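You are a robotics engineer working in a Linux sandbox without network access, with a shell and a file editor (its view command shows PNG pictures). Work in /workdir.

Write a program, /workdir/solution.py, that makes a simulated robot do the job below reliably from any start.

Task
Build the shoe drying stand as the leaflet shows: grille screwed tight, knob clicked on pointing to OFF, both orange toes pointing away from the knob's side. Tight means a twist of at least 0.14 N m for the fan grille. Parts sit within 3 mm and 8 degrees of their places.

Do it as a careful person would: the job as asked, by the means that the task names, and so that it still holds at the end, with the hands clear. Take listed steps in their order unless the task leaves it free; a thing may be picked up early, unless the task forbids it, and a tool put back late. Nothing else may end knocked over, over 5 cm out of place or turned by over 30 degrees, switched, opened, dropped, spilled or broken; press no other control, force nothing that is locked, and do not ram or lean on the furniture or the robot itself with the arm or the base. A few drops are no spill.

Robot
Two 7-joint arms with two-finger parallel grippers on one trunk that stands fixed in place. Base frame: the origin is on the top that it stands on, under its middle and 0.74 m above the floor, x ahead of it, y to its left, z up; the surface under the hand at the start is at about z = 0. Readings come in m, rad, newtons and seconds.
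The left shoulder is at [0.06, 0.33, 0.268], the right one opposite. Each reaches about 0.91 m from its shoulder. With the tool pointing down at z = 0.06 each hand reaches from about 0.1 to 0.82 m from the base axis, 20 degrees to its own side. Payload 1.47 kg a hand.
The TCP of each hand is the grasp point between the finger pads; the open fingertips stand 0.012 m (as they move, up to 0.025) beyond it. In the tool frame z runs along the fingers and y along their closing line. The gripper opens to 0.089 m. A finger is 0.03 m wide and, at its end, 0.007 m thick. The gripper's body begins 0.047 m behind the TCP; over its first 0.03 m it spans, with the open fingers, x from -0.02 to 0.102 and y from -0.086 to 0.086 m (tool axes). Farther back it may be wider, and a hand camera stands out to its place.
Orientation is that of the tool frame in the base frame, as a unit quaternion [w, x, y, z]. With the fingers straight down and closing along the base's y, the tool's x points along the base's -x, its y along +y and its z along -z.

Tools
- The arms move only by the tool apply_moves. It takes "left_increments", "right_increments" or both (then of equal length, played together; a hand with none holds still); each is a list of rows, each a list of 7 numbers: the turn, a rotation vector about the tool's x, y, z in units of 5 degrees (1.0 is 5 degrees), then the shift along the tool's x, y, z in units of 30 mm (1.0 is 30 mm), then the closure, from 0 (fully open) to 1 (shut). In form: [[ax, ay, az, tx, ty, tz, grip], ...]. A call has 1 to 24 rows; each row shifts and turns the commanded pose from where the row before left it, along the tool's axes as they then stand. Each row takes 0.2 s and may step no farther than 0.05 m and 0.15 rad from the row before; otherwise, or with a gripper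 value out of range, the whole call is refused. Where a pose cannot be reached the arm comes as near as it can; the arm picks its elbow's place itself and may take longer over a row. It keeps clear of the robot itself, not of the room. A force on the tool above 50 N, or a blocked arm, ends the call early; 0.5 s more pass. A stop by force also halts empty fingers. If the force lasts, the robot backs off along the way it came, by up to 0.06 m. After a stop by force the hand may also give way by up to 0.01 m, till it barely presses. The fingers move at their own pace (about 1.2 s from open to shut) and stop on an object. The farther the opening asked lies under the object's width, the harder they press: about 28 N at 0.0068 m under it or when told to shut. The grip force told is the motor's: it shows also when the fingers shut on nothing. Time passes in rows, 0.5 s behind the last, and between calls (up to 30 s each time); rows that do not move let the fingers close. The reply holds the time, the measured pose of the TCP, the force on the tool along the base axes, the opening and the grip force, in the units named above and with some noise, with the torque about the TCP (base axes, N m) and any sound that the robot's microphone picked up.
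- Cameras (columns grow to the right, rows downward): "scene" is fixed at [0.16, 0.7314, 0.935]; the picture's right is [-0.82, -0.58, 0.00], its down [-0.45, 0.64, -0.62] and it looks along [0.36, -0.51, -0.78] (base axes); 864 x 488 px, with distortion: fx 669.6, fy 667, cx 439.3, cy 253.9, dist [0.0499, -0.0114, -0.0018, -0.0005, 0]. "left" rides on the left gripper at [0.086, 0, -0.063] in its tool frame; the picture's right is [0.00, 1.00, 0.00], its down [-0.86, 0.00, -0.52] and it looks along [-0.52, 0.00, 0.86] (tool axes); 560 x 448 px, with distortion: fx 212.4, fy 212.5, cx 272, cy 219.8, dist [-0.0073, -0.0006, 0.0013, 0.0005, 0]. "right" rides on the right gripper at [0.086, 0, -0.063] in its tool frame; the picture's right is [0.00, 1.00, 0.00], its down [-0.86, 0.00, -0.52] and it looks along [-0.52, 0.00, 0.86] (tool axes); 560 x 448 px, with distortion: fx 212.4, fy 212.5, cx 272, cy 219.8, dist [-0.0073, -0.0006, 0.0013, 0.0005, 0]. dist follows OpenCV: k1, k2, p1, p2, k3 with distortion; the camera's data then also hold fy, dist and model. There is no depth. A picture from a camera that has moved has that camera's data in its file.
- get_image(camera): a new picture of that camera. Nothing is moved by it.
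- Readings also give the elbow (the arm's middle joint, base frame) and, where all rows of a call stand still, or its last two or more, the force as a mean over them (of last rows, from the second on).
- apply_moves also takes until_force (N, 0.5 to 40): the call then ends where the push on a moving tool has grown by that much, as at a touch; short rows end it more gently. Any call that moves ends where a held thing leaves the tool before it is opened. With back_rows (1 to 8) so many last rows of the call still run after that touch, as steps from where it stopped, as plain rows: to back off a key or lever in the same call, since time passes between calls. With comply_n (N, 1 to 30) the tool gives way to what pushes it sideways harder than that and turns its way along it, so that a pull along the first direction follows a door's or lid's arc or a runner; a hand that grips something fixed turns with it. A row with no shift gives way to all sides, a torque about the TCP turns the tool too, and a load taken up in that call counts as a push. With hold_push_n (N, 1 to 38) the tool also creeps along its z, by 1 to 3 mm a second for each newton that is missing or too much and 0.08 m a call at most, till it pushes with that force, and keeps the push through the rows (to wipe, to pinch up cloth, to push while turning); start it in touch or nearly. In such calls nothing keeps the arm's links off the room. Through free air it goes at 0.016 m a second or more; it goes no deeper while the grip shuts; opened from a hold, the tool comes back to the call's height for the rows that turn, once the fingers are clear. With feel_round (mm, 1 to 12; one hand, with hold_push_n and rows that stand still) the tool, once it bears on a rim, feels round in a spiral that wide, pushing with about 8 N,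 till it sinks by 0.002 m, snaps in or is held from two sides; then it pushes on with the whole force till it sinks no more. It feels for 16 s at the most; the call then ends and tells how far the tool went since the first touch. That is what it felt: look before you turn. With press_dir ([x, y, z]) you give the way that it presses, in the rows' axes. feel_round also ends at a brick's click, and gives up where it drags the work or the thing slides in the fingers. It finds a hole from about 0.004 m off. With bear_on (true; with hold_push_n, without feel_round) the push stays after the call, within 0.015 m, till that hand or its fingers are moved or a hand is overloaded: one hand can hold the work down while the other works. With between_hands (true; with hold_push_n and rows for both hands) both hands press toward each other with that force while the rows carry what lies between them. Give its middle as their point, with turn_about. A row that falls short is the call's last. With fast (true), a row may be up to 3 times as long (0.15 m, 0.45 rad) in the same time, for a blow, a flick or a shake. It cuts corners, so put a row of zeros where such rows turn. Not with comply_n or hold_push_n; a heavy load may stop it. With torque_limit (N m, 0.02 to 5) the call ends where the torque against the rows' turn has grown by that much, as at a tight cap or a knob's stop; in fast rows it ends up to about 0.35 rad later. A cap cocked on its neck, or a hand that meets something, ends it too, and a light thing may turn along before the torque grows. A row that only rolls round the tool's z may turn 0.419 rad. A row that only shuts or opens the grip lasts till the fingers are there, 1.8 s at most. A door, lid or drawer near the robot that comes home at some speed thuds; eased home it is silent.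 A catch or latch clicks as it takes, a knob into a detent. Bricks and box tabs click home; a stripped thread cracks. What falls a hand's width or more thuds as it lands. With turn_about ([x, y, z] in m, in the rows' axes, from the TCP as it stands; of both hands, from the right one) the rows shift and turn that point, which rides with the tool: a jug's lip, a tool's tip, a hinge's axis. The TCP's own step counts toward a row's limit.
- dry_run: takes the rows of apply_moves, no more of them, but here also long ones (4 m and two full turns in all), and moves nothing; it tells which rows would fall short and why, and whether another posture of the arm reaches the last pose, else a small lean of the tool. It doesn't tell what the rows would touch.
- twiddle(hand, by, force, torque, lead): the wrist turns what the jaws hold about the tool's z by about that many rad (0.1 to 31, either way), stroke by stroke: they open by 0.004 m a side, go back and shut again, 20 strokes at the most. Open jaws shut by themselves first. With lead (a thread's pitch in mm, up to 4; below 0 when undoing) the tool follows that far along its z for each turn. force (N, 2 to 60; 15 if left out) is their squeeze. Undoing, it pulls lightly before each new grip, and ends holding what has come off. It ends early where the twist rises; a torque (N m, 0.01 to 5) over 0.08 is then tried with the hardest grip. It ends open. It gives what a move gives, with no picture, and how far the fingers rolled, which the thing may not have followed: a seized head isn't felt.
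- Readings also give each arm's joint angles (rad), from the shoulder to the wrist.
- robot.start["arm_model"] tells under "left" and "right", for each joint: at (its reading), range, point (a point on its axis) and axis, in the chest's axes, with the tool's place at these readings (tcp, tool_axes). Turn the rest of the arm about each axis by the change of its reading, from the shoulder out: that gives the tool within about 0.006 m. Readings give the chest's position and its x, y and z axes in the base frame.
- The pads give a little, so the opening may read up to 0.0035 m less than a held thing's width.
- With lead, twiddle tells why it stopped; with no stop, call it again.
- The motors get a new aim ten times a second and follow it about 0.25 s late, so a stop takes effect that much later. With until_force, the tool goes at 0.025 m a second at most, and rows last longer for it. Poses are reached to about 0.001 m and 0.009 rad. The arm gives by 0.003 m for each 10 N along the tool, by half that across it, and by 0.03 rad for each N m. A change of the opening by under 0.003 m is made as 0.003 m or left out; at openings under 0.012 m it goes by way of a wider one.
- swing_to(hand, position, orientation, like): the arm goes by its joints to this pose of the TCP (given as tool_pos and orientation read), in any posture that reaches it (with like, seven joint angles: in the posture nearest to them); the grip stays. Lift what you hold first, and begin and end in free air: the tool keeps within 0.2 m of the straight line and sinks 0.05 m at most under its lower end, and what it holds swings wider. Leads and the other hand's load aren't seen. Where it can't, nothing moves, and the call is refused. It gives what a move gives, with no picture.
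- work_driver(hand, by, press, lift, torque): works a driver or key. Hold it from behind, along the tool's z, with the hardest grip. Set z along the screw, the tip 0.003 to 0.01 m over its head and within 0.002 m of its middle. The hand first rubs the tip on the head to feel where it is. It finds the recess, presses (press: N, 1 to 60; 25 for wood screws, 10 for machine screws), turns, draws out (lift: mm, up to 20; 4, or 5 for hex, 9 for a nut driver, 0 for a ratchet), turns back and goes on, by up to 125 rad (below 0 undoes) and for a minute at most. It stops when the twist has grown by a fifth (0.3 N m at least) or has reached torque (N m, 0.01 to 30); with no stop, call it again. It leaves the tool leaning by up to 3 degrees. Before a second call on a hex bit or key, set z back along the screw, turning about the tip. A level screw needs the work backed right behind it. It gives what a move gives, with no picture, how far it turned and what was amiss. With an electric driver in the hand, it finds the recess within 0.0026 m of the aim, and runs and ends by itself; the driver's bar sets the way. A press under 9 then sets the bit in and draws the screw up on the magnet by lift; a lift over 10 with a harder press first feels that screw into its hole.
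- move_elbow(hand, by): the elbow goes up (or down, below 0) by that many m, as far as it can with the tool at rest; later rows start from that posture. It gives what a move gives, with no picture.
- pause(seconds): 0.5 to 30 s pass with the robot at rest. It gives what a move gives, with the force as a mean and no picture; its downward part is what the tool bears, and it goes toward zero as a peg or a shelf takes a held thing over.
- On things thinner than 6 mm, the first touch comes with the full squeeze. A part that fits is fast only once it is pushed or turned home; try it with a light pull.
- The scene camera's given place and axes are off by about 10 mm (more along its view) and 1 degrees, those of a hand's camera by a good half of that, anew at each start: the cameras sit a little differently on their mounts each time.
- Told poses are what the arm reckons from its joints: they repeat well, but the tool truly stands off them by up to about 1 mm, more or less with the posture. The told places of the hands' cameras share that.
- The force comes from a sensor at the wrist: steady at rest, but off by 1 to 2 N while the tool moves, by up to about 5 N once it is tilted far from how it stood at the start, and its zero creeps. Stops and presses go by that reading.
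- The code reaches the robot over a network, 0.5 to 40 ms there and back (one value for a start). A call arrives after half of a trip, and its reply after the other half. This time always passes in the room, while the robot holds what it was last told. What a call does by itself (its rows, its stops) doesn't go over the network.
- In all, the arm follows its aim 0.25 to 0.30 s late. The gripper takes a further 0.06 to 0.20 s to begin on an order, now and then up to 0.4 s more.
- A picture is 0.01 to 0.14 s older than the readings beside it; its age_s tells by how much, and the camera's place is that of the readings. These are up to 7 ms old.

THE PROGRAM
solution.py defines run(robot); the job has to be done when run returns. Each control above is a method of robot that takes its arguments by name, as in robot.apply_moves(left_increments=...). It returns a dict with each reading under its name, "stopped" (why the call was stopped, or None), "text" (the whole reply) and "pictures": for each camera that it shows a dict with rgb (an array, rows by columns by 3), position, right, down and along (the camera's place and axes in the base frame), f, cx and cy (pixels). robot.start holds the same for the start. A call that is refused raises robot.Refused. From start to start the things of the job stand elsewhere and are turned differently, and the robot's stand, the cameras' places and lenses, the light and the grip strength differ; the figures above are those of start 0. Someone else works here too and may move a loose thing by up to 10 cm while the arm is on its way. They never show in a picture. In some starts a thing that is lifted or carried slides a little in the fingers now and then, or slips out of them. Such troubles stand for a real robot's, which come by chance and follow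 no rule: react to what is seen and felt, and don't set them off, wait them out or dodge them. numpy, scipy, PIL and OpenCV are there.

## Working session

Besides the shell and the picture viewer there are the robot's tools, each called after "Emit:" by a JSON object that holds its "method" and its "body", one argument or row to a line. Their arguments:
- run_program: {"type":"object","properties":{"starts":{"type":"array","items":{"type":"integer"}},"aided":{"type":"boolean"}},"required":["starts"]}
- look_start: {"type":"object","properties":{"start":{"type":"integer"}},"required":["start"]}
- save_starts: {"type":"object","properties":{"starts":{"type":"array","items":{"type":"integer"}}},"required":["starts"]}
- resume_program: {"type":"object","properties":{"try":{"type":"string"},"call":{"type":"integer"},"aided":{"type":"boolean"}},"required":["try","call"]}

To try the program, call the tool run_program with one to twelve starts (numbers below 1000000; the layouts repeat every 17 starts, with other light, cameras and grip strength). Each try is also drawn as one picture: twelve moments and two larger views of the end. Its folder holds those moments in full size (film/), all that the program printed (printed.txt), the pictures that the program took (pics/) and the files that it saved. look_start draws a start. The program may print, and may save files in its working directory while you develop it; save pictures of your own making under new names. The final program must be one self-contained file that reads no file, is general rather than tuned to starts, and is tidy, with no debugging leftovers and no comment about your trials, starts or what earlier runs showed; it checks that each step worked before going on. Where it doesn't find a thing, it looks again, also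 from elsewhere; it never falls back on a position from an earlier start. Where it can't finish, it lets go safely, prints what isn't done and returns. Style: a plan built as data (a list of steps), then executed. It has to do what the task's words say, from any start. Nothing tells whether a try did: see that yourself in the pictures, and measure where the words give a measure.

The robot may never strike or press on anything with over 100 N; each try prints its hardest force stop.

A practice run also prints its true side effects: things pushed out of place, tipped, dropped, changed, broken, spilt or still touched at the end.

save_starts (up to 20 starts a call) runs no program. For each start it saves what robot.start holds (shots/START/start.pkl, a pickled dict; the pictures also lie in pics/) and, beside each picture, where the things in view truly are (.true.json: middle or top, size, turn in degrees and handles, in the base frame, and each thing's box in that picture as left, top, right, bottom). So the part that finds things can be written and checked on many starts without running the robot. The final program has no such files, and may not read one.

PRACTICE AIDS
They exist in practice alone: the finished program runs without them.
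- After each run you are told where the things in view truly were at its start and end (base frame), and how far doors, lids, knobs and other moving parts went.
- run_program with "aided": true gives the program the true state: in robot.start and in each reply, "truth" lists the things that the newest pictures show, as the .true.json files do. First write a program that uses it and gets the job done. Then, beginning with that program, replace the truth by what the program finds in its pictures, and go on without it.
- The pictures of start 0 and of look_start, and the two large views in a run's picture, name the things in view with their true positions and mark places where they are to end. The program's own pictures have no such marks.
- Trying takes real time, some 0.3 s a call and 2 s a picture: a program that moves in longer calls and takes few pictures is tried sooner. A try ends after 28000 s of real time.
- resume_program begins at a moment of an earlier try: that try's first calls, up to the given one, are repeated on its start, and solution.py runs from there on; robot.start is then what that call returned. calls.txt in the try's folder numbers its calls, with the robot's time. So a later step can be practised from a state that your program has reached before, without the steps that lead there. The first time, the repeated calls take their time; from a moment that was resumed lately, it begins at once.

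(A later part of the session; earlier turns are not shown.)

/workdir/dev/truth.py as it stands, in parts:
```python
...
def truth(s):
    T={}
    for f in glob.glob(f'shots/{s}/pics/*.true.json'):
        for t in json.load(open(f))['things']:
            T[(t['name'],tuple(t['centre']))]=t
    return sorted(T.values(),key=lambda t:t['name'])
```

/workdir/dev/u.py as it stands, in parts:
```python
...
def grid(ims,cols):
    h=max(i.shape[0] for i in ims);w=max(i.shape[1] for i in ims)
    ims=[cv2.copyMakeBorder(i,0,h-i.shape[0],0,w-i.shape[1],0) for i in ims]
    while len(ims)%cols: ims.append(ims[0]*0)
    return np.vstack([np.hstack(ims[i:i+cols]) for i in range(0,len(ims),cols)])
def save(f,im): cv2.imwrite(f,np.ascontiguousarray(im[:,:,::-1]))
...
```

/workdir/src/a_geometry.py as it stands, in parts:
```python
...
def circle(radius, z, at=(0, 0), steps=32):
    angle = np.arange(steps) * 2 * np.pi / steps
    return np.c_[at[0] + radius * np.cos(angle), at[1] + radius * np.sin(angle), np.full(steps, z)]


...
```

```bash
cd /workdir; cat dev/u.py dev/truth.py dev/ex_base.py dev/mont.py dev/showfit.py
```

```text
import numpy as np,cv2,pickle,json,glob
def grid(ims,cols):
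    h=max(i.shape[0] for i in ims);w=max(i.shape[1] for i in ims)
    ims=[cv2.copyMakeBorder(i,0,h-i.shape[0],0,w-i.shape[1],0) for i in ims]
    while len(ims)%cols: ims.append(ims[0]*0)
    return np.vstack([np.hstack(ims[i:i+cols]) for i in range(0,len(ims),cols)])
def save(f,im): cv2.imwrite(f,np.ascontiguousarray(im[:,:,::-1]))
def gam(im,g=0.6): return (255*(im/255.)**g).astype(np.uint8)
from scipy.spatial.transform import Rotation as Rot
def loadpic(f):
    d=json.load(open(f[:-4]+'.json'));d['rgb']=cv2.imread(f)[:,:,::-1].copy();return d
def SE(R=np.eye(3),p=(0,0,0)):
    T=np.eye(4);T[:3,:3]=R;T[:3,3]=p;return T
def tw(x): return SE(Rot.from_rotvec(x[3:6]).as_matrix(),x[:3])
def camT(p): return SE(Rot.from_matrix(np.array([p['right'],p['down'],p['along']]).T).as_matrix(),p['position'])
def KK(p): return np.array([[p['f'],0,p['cx']],[0,p['fy'],p['cy']],[0,0,1.]]),np.array(p['dist'],float)
def proj(p,T,X):
    Xc=(X-T[:3,3])@T[:3,:3];K,d=KK(p)
    return cv2.projectPoints(Xc.reshape(-1,3),np.zeros(3),np.zeros(3),K,d)[0].reshape(X.shape[:-1]+(2,))
def rect(p,T,F,xr,yr,res):
    x,y=np.meshgrid(np.arange(xr[0],xr[1]+res/2,res),np.arange(yr[1],yr[0]-res/2,-res))
    X=np.stack([x,y,0*x],-1)@F[:3,:3].T+F[:3,3]
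    uv=proj(p,T,X).astype(np.float32)
    return cv2.remap(p['rgb'],uv[...,0],uv[...,1],cv2.INTER_CUBIC)
import json,glob
def truth(s):
    T={}
    for f in glob.glob(f'shots/{s}/pics/*.true.json'):
        for t in json.load(open(f))['things']:
            T[(t['name'],tuple(t['centre']))]=t
    return sorted(T.values(),key=lambda t:t['name'])
import numpy as np, os, sys, time, pickle
from scipy.spatial.transform import Rotation as Rot
def q2R(q): return Rot.from_quat([q[1],q[2],q[3],q[0]]).as_matrix()
def R2q(R):
    q=Rot.from_matrix(R).as_quat(); return [float(q[3]),float(q[0]),float(q[1]),float(q[2])]
DOWN=np.array([[-1,0,0],[0,1,0],[0,0,-1.]])
def Rz(a): return Rot.from_euler('z',a,degrees=True).as_matrix()
def Ry(a): return Rot.from_euler('y',a,degrees=True).as_matrix()
def Rx(a): return Rot.from_euler('x',a,degrees=True).as_matrix()
class H:
    def __init__(s,robot):
        s.r=robot; s.last=dict(robot.start); s.grip={'left':0.,'right':0.}
    def pose(s,h): return np.array(s.last[h+'_tool_pos']),q2R(s.last[h+'_orientation'])
    def upd(s,r):
        s.last.update({k:v for k,v in r.items() if k!='pictures'}); return r
    def rows(s,h,p,R,step=0.045,astep=0.14,n=1):
        p0,R0=s.pose(h); rv=Rot.from_matrix(R0.T@R).as_rotvec()
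        n=max(n,int(np.ceil(np.linalg.norm(p-p0)/step)),int(np.ceil(np.linalg.norm(rv)/astep)))
        rows=[];Rc=R0
        for i in range(n):
            rows.append([*(np.degrees(rv/n)/5),*(Rc.T@(p-p0)/n/0.03),s.grip[h]]); Rc=Rc@Rot.from_rotvec(rv/n).as_matrix()
        return [[float(x) for x in r] for r in rows]
    def move(s,h,p,R=None,step=0.045,**kw):
        p=np.array(p,float)
        if R is None: R=s.pose(h)[1]
        rows=s.rows(h,p,R,step)
        for i in range(0,len(rows),24):
            r=s.upd(s.r.apply_moves(**{h+'_increments':rows[i:i+24]},**kw))
            if r['stopped']: print('stopped',r['stopped']);break
        pp,RR=s.pose(h)
        s.err=(np.round((pp-p)*1000,1),np.round(np.degrees(Rot.from_matrix(RR@R.T).as_rotvec()),2))
        return r
    def setgrip(s,h,g,**kw):
        s.grip[h]=g
        return s.upd(s.r.apply_moves(**{h+'_increments':[[0,0,0,0,0,0,g]]},**kw))
    def pic(s,c): return s.r.get_image(camera=c)
STD=('clock','left_','right_','chest','left joints','right joints')
def show(tag,r,hd='left'):
    extra=[l for l in r['text'].split('\n') if not l.startswith(STD)]
    print(f"{tag} t={r['clock']} p={r[hd+'_tool_pos']} F={r[hd+'_ft_force']} M={r[hd+'_torque']} w={r[hd+'_opening']} gf={r[hd+'_grip_force']} q7={r[hd+'_joint angles'][6]}",extra)
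def near(T,name,xy): return min([t for t in T if t['name']==name],key=lambda t:np.hypot(t['centre'][0]-xy[0],t['centre'][1]-xy[1]))
def pick(h,t,psi,z,w,off=(0,0),hd='left',zc=0.2):
    x,y=np.array(t['centre'][:2])+(Rz(t['yaw'])@[*off,0])[:2]; R=Rz(psi)@DOWN
    h.grip[hd]=1-w/0.0889
    h.move(hd,[x,y,zc],R); h.move(hd,[x,y,z+0.03],R); h.move(hd,[x,y,z],R,step=0.02)
    h.setgrip(hd,1); h.move(hd,[x,y,zc],R)
def onbase(x,y): return (np.array([0.504,0.044,0])+Rz(-96.9)@[x,y,0])[:2]
def still(h,n=3,hd='left',**kw): return h.upd(h.r.apply_moves(**{hd+'_increments':[[0,0,0,0,0,0,h.grip[hd]]]*n},**kw))
def tr(h,name,xy,hd='left'):
    r=h.pic(hd); t=near(r['truth'],name,xy); c=Rz(96.9)@(np.array(t['centre'])-[0.504,0.044,0]); print('   TRUE',name,np.round(c*1000,1),t['yaw'],t['tilt'],t['foot_top_z'],{k:v for k,v in t.items() if k not in('name','centre','size','yaw','tilt','foot_top_z','box')})
BASE=[0.501,0.045,-96.9]
def onbase(x,y): return (np.array([*BASE[:2],0])+Rz(BASE[2])@[x,y,0])[:2]
def tr(h,name,xy,hd='left'):
    r=h.pic(hd); b=near(r['truth'],'drying stand base',(0,0)); BASE[:2]=b['centre'][:2]
    t=min([t for t in r['truth'] if t['name']==name],key=lambda t:np.hypot(t['centre'][0]-xy[0],t['centre'][1]-xy[1])); c=Rz(96.9)@(np.array(t['centre'])-[*BASE[:2],0]); print('   TRUE',name,np.round(c*1000,1),t['yaw'],t['tilt'],t['foot_top_z'],'base',BASE[:2],b['yaw'])
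def show(tag,r,hd='left'):
    extra=[l[:110] for l in r['text'].split('\n') if not l.startswith(STD)]
    print(f"{tag} p={r[hd+'_tool_pos']} F={r[hd+'_ft_force']} M={r[hd+'_torque']}",extra)
def dz(h,mm,hd='left',**kw):
    n=max(1,int(abs(mm)/3)); return h.upd(h.r.apply_moves(**{hd+'_increments':[[0,0,0,0,0,-mm/30/n,h.grip[hd]]]*n},**kw))
import sys,cv2,numpy as np
# usage: mont.py out cols scale files...
out,cols,sc=sys.argv[1],int(sys.argv[2]),float(sys.argv[3]);fs=sys.argv[4:]
ims=[]
for f in fs:
    im=cv2.imread(f);im=cv2.resize(im,None,fx=sc,fy=sc,interpolation=cv2.INTER_CUBIC if sc>1 else cv2.INTER_AREA)
    cv2.putText(im,f.split('/')[-1][:-4],(5,18),0,0.6,(0,0,255),2);ims.append(im)
h=max(i.shape[0] for i in ims);w=max(i.shape[1] for i in ims)
ims=[cv2.copyMakeBorder(i,0,h-i.shape[0],0,w-i.shape[1],0) for i in ims]
while len(ims)%cols: ims.append(ims[0]*0)
cv2.imwrite(out,np.vstack([np.hstack(ims[i:i+cols]) for i in range(0,len(ims),cols)]))
import sys;sys.path.insert(0,'dev')
from u import *
ims,poses=pickle.load(open('/tmp/ims.pkl','rb'))
out=[]
for kind in sys.argv[1:]:
    c=[]
    for vis,keys,C,p in ims:
        for k in keys:
            if k[0]==kind:
                X=poses[k][0]@[0,0,.03,1];d=np.linalg.norm(X[:3]-C[:3,3]);uv=proj(p,C,X[None,:3])[0]*3
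                if 200<uv[0]<1480 and 200<uv[1]<1000: c.append((d,vis[int(uv[1])-200:int(uv[1])+200,int(uv[0])-165:int(uv[0])+165]))
    c.sort(key=lambda a:a[0]);c=[a[1] for a in c[:12]];c=c[:1]+c[2:7] if len(c)>6 else c;out+=c+[c[0]*0]*(6-len(c))
save('pics/m.jpg',grid(out,6))
```

View /workdir/start0/pics/000_scene.png

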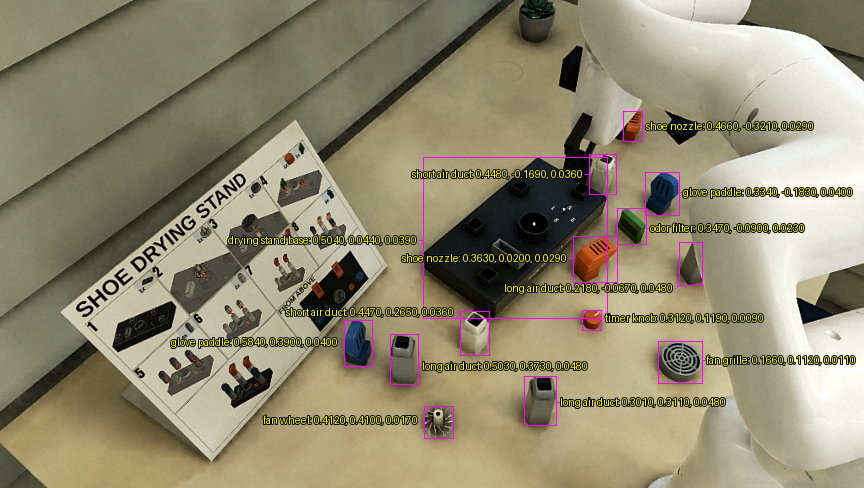

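```bash
cd /workdir; ls shots/0 shots/0/pics; cat shots/0/pics/*left.true.json | head -c 2500; echo; python -c "
import pickle
d=pickle.load(open('shots/0/start.pkl','rb'))
for k,v in d.items():
    if k=='pictures':
        for c,p in v.items(): print(c,{a:b for a,b in p.items() if a!='rgb'})
    elif k!='text': print(k,v)
"; cat solution.py | head -60
```

```text
shots/0:
pics
start.pkl

shots/0/pics:
000_left.json
000_left.png
000_left.true.json
000_right.json
000_right.png
000_right.true.json
000_scene.json
000_scene.png
000_scene.true.json
{"time_s": 0.0, "things": [{"name": "drying stand base", "centre": [0.504, 0.044, 0.039], "size": [0.32, 0.16, 0.078], "yaw": -97.0, "tilt": 0, "foot_top_z": [0.0, 0.078], "box": [144, 165, 311, 252]}, {"name": "long air duct", "centre": [0.301, 0.311, 0.048], "size": [0.034, 0.034, 0.096], "yaw": 38.0, "tilt": 0, "foot_top_z": [0.0, 0.096], "box": [358, 90, 407, 124]}, {"name": "long air duct", "centre": [0.218, -0.067, 0.048], "size": [0.034, 0.034, 0.096], "yaw": 143.0, "tilt": 0, "foot_top_z": [0.0, 0.096], "box": [94, 13, 159, 65]}, {"name": "long air duct", "centre": [0.503, 0.373, 0.048], "size": [0.034, 0.034, 0.096], "yaw": -61.0, "tilt": 0, "foot_top_z": [0.0, 0.096], "box": [367, 196, 405, 234]}, {"name": "long air duct", "centre": [0.246, -0.208, 0.048], "size": [0.034, 0.034, 0.096], "yaw": 141.0, "tilt": 0, "foot_top_z": [0.0, 0.096], "box": [-3, 43, 82, 86]}, {"name": "short air duct", "centre": [0.447, 0.265, 0.036], "size": [0.034, 0.034, 0.071], "yaw": 178.0, "tilt": 0, "foot_top_z": [0.0, 0.071], "box": [324, 173, 350, 201]}, {"name": "shoe nozzle", "centre": [0.363, 0.02, 0.029], "size": [0.034, 0.063, 0.058], "yaw": 158.0, "tilt": 0, "foot_top_z": [0.0, 0.058], "box": [186, 130, 230, 161]}, {"name": "glove paddle",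 "centre": [0.584, 0.39, 0.04], "size": [0.051, 0.034, 0.08], "yaw": -71.0, "tilt": 0, "foot_top_z": [0.0, 0.08], "box": [367, 227, 397, 258]}, {"name": "short air duct", "centre": [0.448, -0.169, 0.036], "size": [0.034, 0.034, 0.071], "yaw": -86.0, "tilt": 0, "foot_top_z": [0.0, 0.071], "box": [101, 174, 142, 202]}, {"name": "shoe nozzle", "centre": [0.466, -0.321, 0.029], "size": [0.034, 0.063, 0.058], "yaw": 21.0, "tilt": 0, "foot_top_z": [0.0, 0.058], "box": [28, 184, 73, 212]}, {"name": "glove paddle", "centre": [0.334, -0.183, 0.04], "size": [0.051, 0.034, 0.08], "yaw": -9.0, "tilt": 0, "foot_top_z": [0.0, 0.08], "box": [63, 112, 114, 146]}, {"name": "fan wheel", "centre": [0.412, 0.41, 0.017], "size": [0.042, 0.042, 0.034], "yaw": 48.0, "tilt": 0, "foot_top_z": [0.0, 0.034], "box": [393, 155, 420, 178]}, {"name": "odor filter", "centre": [0.347, -0.09, 0.023], "size": [0.012, 0.05, 0.046], "yaw": 68.0, "tilt": 0, "foot_top_z": [0.0, 0.046], "box": [137, 118, 159, 152]}, {"name": "fan grille", "centre": [0.166, 0.112, 0.011], "size": [0.06, 0.06, 0.022], "yaw": 49.0, "tilt": 0, "foot_top_z": [0.0, 0.022], "box": [233, -14, 276, 28]}, {"name": "timer knob", "centre": [0.312, 0.119, 0.009], "size": [0.028, 0.028, 0.018], 
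stopped None
clock 0.0
left_tool_pos [0.3682, 0.1334, 0.3645]
left_orientation [-0.001, -0.001, 1.0, -0.001]
left_ft_force [0.0, 0.0, 0.0]
left_torque [0.0, 0.0, 0.0]
left_opening 0.0889
left_grip_force 0.1
left_joint angles [1.061, -0.41, -0.384, 2.016, -0.148, 1.508, -2.424]
left_elbow [0.042, 0.4021, 0.556]
right_tool_pos [0.4374, -0.1519, 0.3002]
right_orientation [0.0, 0.0, 1.0, 0.0]
right_ft_force [0.0, 0.0, 0.0]
right_torque [0.0, 0.0, 0.0]
right_opening 0.0889
right_grip_force 0.0
right_joint angles [1.452, -0.351, -0.871, 2.047, -0.274, 1.333, -2.464]
right_elbow [0.092, -0.4031, 0.5549]
chest position [-0.0, 0.0, 0.268]
chest axes [[1.0, 0.0, 0.0], [0.0, 1.0, 0.0], [0.0, 0.0, 1.0]]
scene {'position': array([0.16  , 0.7314, 0.935 ]), 'right': array([-0.8157, -0.5785,  0.    ]), 'down': array([-0.4535,  0.6394, -0.6208]), 'along': array([ 0.3592, -0.5064, -0.784 ]), 'f': 669.6, 'cx': 439.3, 'cy': 253.9, 'fy': 667.0, 'dist': array([ 0.0499, -0.0114, -0.0018, -0.0005,  0.    ]), 'model': 'radial', 'age_s': 0.062}
right {'position': array([ 0.3518, -0.1514,  0.3634]), 'right': array([-1.3e-03,  1.0e+00,  7.0e-04]), 'down': array([8.552e-01, 8.000e-04, 5.184e-01]), 'along': array([ 0.5184,  0.0012, -0.8552]), 'f': 212.4, 'cx': 272.0, 'cy': 219.8, 'fy': 212.5, 'dist': array([-0.0073, -0.0006,  0.0013,  0.0005,  0.    ]), 'model': 'radial', 'age_s': 0.03}
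left {'position': array([0.2824, 0.1332, 0.4276]), 'right': array([-0.0029,  1.    , -0.0016]), 'down': array([0.8563, 0.0034, 0.5166]), 'along': array([ 5.166e-01,  2.000e-04, -8.563e-01]), 'f': 212.4, 'cx': 272.0, 'cy': 219.8, 'fy': 212.5, 'dist': array([-0.0073, -0.0006,  0.0013,  0.0005,  0.    ]), 'model': 'radial', 'age_s': 0.047}
arm_model {'left': {'at': [1.06133, -0.40945, -0.38432, 2.01638, -0.14765, 1.50849, -2.42391], 'range': [[-3.05433, 3.05433], [-2.02458, 2.05949], [-3.05433, 3.05433], [-0.05236, 3.15905], [-3.05433, 3.05433], [-1.65806, 3.10669], [-3.05433, 3.05433]], 'point': [[0.06, 0.33, 0.0], [0.06, 0.33, 0.0], [0.0031, 0.4318, 0.2688], [0.0421, 0.4024, 0.2882], [0.3113, 0.1838, 0.3433], [0.3113, 0.1838, 0.3433], [0.3685, 0.1338, 0.2463]], 'axis': [[0.0, 0.0, -1.0], [0.873, 0.4877, 0.0], [0.1942, -0.3475, -0.9174], [0.6416, 0.7524, -0.1493], [-0.7533, 0.6547, 0.0623], [0.6558, 0.7549, -0.0025], [0.0017, 0.0019, 1.0]], 'slides': [False, False, False, False, False, False, False], 'tcp': [0.3682, 0.1335, 0.0965], 'tool_axes': [[-1.0, -0.0024, 0.0017], [-0.0024, 1.0, -0.0019], [-0.0017, -0.0019, -1.0]]}, 'right': {'at': [1.45229, -0.34994, -0.87127, 2.04727, -0.27349, 1.33343, -2.46493], 'range': [[-3.05433, 3.05433], [-2.02458, 2.05949], [-3.05433, 3.05433], [-0.05236, 3.15905], [-3.05433, 3.05433], [-1.65806, 3.10669], [-3.05433, 3.05433]], 'point': [[0.06, -0.33, 0.0], [0.06, -0.33, 0.0], [0.0481, -0.4298, 0.2753], [0.0918, -0.403, 0.2869], [0.3779, -0.1996, 0.279], [0.3779, -0.1996, 0.279], [0.4372, -0.1519, 0.182]], 'axis': [[0.0, 0.0, 1.0], [-0.993, 0.1183, 0.0], [-0.0406, -0.3405, 0.9394], [-0.5543, 0.7899, 0.2624], [0.7573, 0.6094, -0.2347], [-0.6269, 0.7791, -0.0001], [0.0004, 0.0002, -1.0]], 'slides': [False, False, False, False, False, False,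 False], 'tcp': [0.4372, -0.1519, 0.0322], 'tool_axes': [[-1.0, -0.0009, -0.0004], [-0.0009, 1.0, 0.0002], [0.0004, 0.0002, -1.0]]}}
import numpy as np, os, sys, time, pickle
from scipy.spatial.transform import Rotation as Rot
def q2R(q): return Rot.from_quat([q[1],q[2],q[3],q[0]]).as_matrix()
def R2q(R):
    q=Rot.from_matrix(R).as_quat(); return [float(q[3]),float(q[0]),float(q[1]),float(q[2])]
DOWN=np.array([[-1,0,0],[0,1,0],[0,0,-1.]])
def Rz(a): return Rot.from_euler('z',a,degrees=True).as_matrix()
def Ry(a): return Rot.from_euler('y',a,degrees=True).as_matrix()
def Rx(a): return Rot.from_euler('x',a,degrees=True).as_matrix()
class H:
    def __init__(s,robot):
        s.r=robot; s.last=dict(robot.start); s.grip={'left':0.,'right':0.}
    def pose(s,h): return np.array(s.last[h+'_tool_pos']),q2R(s.last[h+'_orientation'])
    def upd(s,r):
        s.last.update({k:v for k,v in r.items() if k!='pictures'}); return r
    def rows(s,h,p,R,step=0.045,astep=0.14,n=1):
        p0,R0=s.pose(h); rv=Rot.from_matrix(R0.T@R).as_rotvec()
        n=max(n,int(np.ceil(np.linalg.norm(p-p0)/step)),int(np.ceil(np.linalg.norm(rv)/astep)))
        rows=[];Rc=R0
        for i in range(n):
            rows.append([*(np.degrees(rv/n)/5),*(Rc.T@(p-p0)/n/0.03),s.grip[h]]); Rc=Rc@Rot.from_rotvec(rv/n).as_matrix()
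        return [[float(x) for x in r] for r in rows]
    def move(s,h,p,R=None,step=0.045,**kw):
        p=np.array(p,float)
        if R is None: R=s.pose(h)[1]
        rows=s.rows(h,p,R,step)
        for i in range(0,len(rows),24):
            r=s.upd(s.r.apply_moves(**{h+'_increments':rows[i:i+24]},**kw))
            if r['stopped']: print('stopped',r['stopped']);break
        pp,RR=s.pose(h)
        s.err=(np.round((pp-p)*1000,1),np.round(np.degrees(Rot.from_matrix(RR@R.T).as_rotvec()),2))
        return r
    def setgrip(s,h,g,**kw):
        s.grip[h]=g
        return s.upd(s.r.apply_moves(**{h+'_increments':[[0,0,0,0,0,0,g]]},**kw))
    def pic(s,c): return s.r.get_image(camera=c)
STD=('clock','left_','right_','chest','left joints','right joints')
def show(tag,r,hd='left'):
    extra=[l for l in r['text'].split('\n') if not l.startswith(STD)]
    print(f"{tag} t={r['clock']} p={r[hd+'_tool_pos']} F={r[hd+'_ft_force']} M={r[hd+'_torque']} w={r[hd+'_opening']} gf={r[hd+'_grip_force']} q7={r[hd+'_joint angles'][6]}",extra)
def near(T,name,xy): return min([t for t in T if t['name']==name],key=lambda t:np.hypot(t['centre'][0]-xy[0],t['centre'][1]-xy[1]))
def pick(h,t,psi,z,w,off=(0,0),hd='left',zc=0.2):
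    x,y=np.array(t['centre'][:2])+(Rz(t['yaw'])@[*off,0])[:2]; R=Rz(psi)@DOWN
    h.grip[hd]=1-w/0.0889
    h.move(hd,[x,y,zc],R); h.move(hd,[x,y,z+0.03],R); h.move(hd,[x,y,z],R,step=0.02)
    h.setgrip(hd,1); h.move(hd,[x,y,zc],R)
def onbase(x,y): return (np.array([0.504,0.044,0])+Rz(-96.9)@[x,y,0])[:2]
def still(h,n=3,hd='left',**kw): return h.upd(h.r.apply_moves(**{hd+'_increments':[[0,0,0,0,0,0,h.grip[hd]]]*n},**kw))
def tr(h,name,xy,hd='left'):
    r=h.pic(hd); t=near(r['truth'],name,xy); c=Rz(96.9)@(np.array(t['centre'])-[0.504,0.044,0]); print('   TRUE',name,np.round(c*1000,1),t['yaw'],t['tilt'],t['foot_top_z'],{k:v for k,v in t.items() if k not in('name','centre','size','yaw','tilt','foot_top_z','box')})
BASE=[0.501,0.045,-96.9]
def onbase(x,y): return (np.array([*BASE[:2],0])+Rz(BASE[2])@[x,y,0])[:2]
def tr(h,name,xy,hd='left'):
    r=h.pic(hd); b=near(r['truth'],'drying stand base',(0,0)); BASE[:2]=b['centre'][:2]
    t=min([t for t in r['truth'] if t['name']==name],key=lambda t:np.hypot(t['centre'][0]-xy[0],t['centre'][1]-xy[1])); c=Rz(96.9)@(np.array(t['centre'])-[*BASE[:2],0]); print('   TRUE',name,np.round(c*1000,1),t['yaw'],t['tilt'],t['foot_top_z'],'base',BASE[:2],b['yaw'])
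def show(tag,r,hd='left'):
    extra=[l[:110] for l in r['text'].split('\n') if not l.startswith(STD)]
    print(f"{tag} p={r[hd+'_tool_pos']} F={r[hd+'_ft_force']} M={r[hd+'_torque']}",extra)
def dz(h,mm,hd='left',**kw):
    n=max(1,int(abs(mm)/3)); return h.upd(h.r.apply_moves(**{hd+'_increments':[[0,0,0,0,0,-mm/30/n,h.grip[hd]]]*n},**kw))
```

```bash
cd /workdir; cat > dev/layouts.py <<'E'
import sys;sys.path.insert(0,'dev')
import u,pickle,numpy as np,cv2
from truth import truth
ims=[]
for s in range(17):
    d=pickle.load(open(f'shots/{s}/start.pkl','rb'))
    im=np.full((400,480,3),235,np.uint8);P=lambda x,y:(int(240-y*280),int(380-(x+0.2)*280))
    for sy in(.33,-.33):
        cv2.circle(im,P(.06,sy),4,(0,0,0),-1);cv2.circle(im,P(.06,sy),int(.70*280),(180,180,180),1)
    for h in('left','right'): cv2.drawMarker(im,P(*d[h+'_tool_pos'][:2]),(255,0,255),0,8)
    col={'drying stand base':(40,40,40),'long air duct':(110,110,110),'short air duct':(255,255,255),'shoe nozzle':(255,120,0),'glove paddle':(0,80,255),'odor filter':(0,160,0),'timer knob':(255,0,0),'fan grille':(150,0,150),'fan wheel':(0,200,200)}
    for t in truth(s):
        a=np.radians(t['yaw']);R=np.array([[np.cos(a),-np.sin(a)],[np.sin(a),np.cos(a)]]);c=np.array(t['centre'][:2]);sx,sy=t['size'][:2]
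        q=np.array([P(*(c+R@[i*sx/2,j*sy/2])) for i,j in[(1,1),(-1,1),(-1,-1),(1,-1)]])
        if t['name'] in col: cv2.fillPoly(im,[q],col[t['name']]);cv2.polylines(im,[q],True,(0,0,0))
        else: cv2.polylines(im,[q],True,(0,120,0))
        if t['name'].startswith('drying'): cv2.line(im,P(*c),P(*(c+R@[0,.08])),(255,255,0),2)
    cv2.putText(im,str(s),(5,20),0,.7,(255,0,0),2);cv2.rectangle(im,(0,0),(479,399),(0,0,0));ims.append(im)
u.save('pics/layA.png',u.grid(ims[:9],3));u.save('pics/layB.png',u.grid(ims[9:],3))
E
python dev/layouts.py
```

```text
(no output)
```

View /workdir/pics/layA.png

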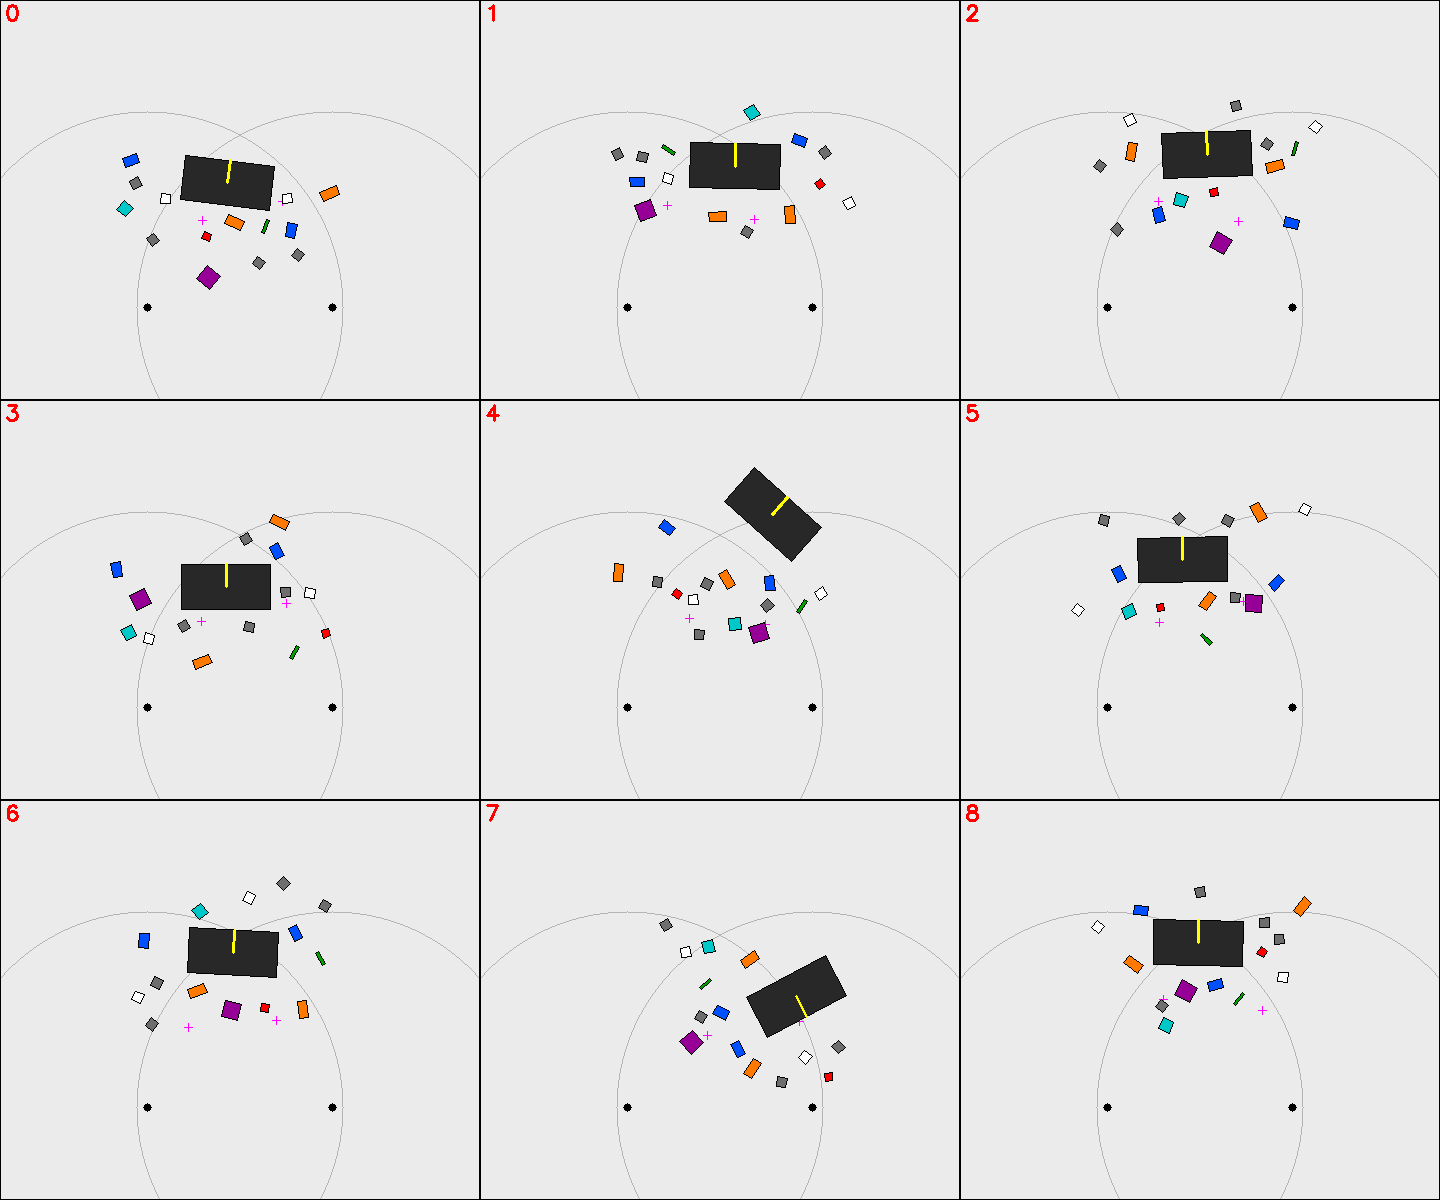

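View /workdir/pics/layB.png

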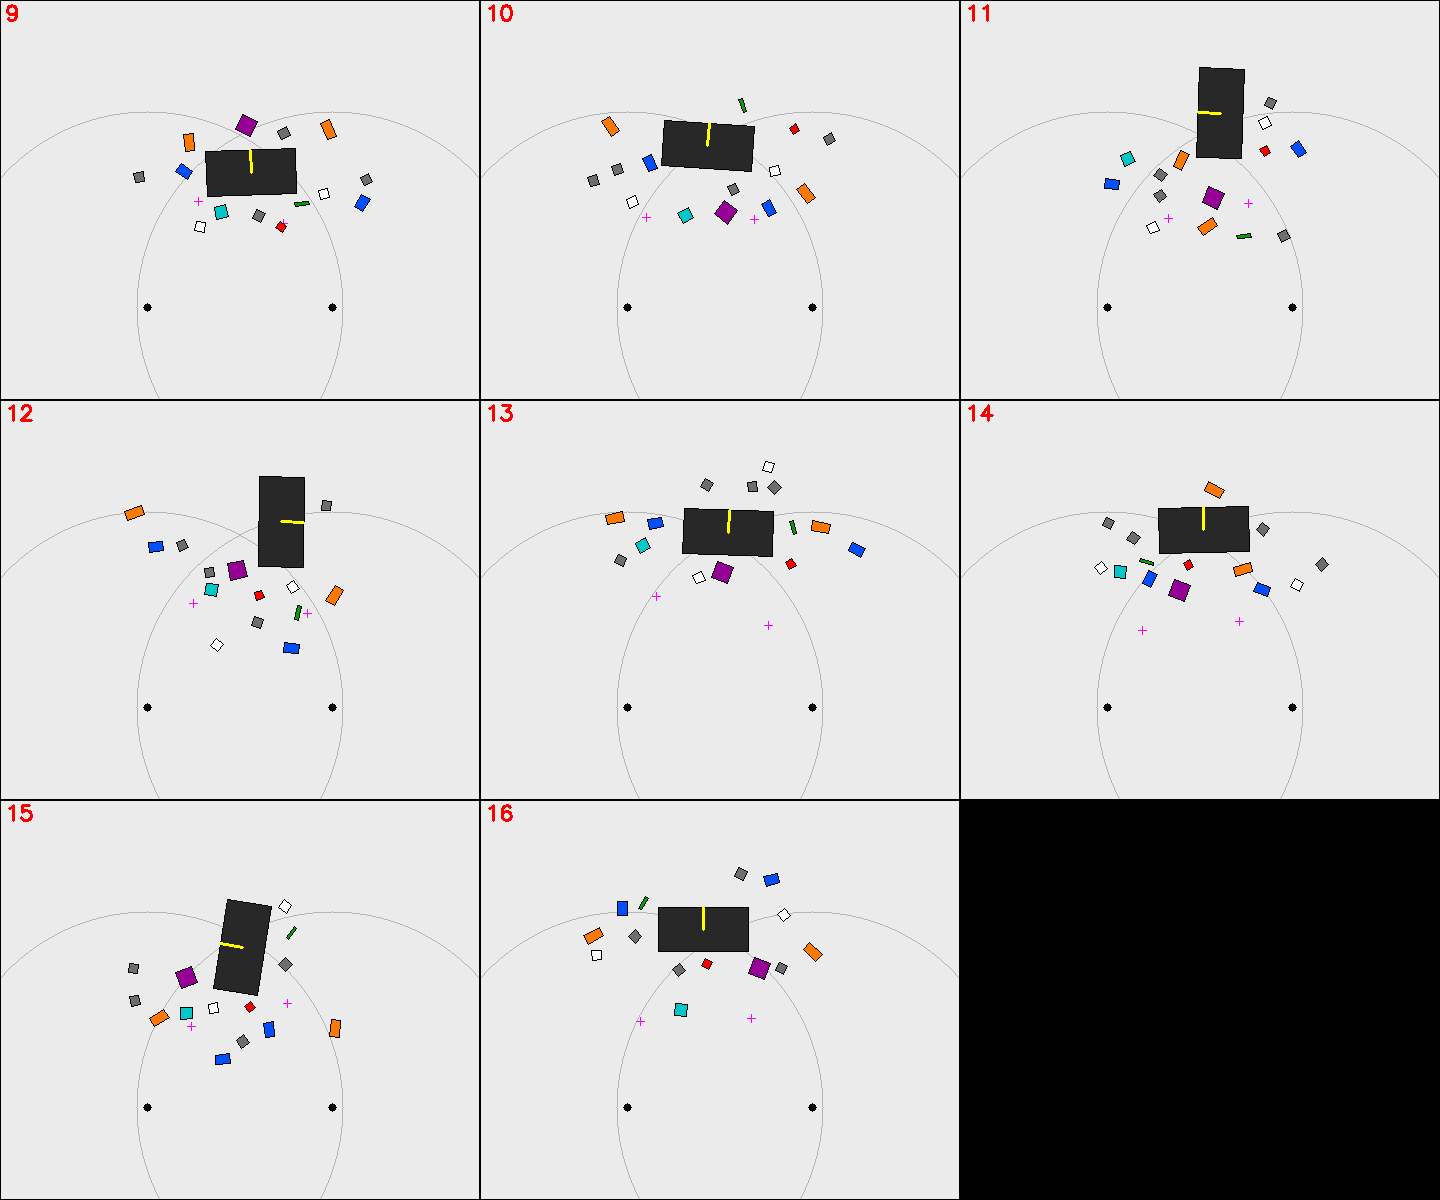

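```bash
cd /workdir; for s in 4 7 11 12 13 15; do cp shots/$s/pics/000_scene.png /tmp/s$s.png; cp shots/$s/pics/000_right.png /tmp/r$s.png; done; python dev/mont.py pics/m.jpg 3 0.7 /tmp/s4.png /tmp/s7.png /tmp/s11.png /tmp/s12.png /tmp/s13.png /tmp/s15.png /tmp/r4.png /tmp/r7.png /tmp/r11.png /tmp/r12.png /tmp/r13.png /tmp/r15.png; grep -h -i -o '"name": "[^"]*"' shots/*/pics/*.true.json | sort | uniq -c
```

```text
     51 "name": "drying stand base"
     51 "name": "fan grille"
     51 "name": "fan wheel"
    102 "name": "glove paddle"
    204 "name": "long air duct"
     51 "name": "odor filter"
    102 "name": "shoe nozzle"
    102 "name": "short air duct"
     51 "name": "timer knob"
```

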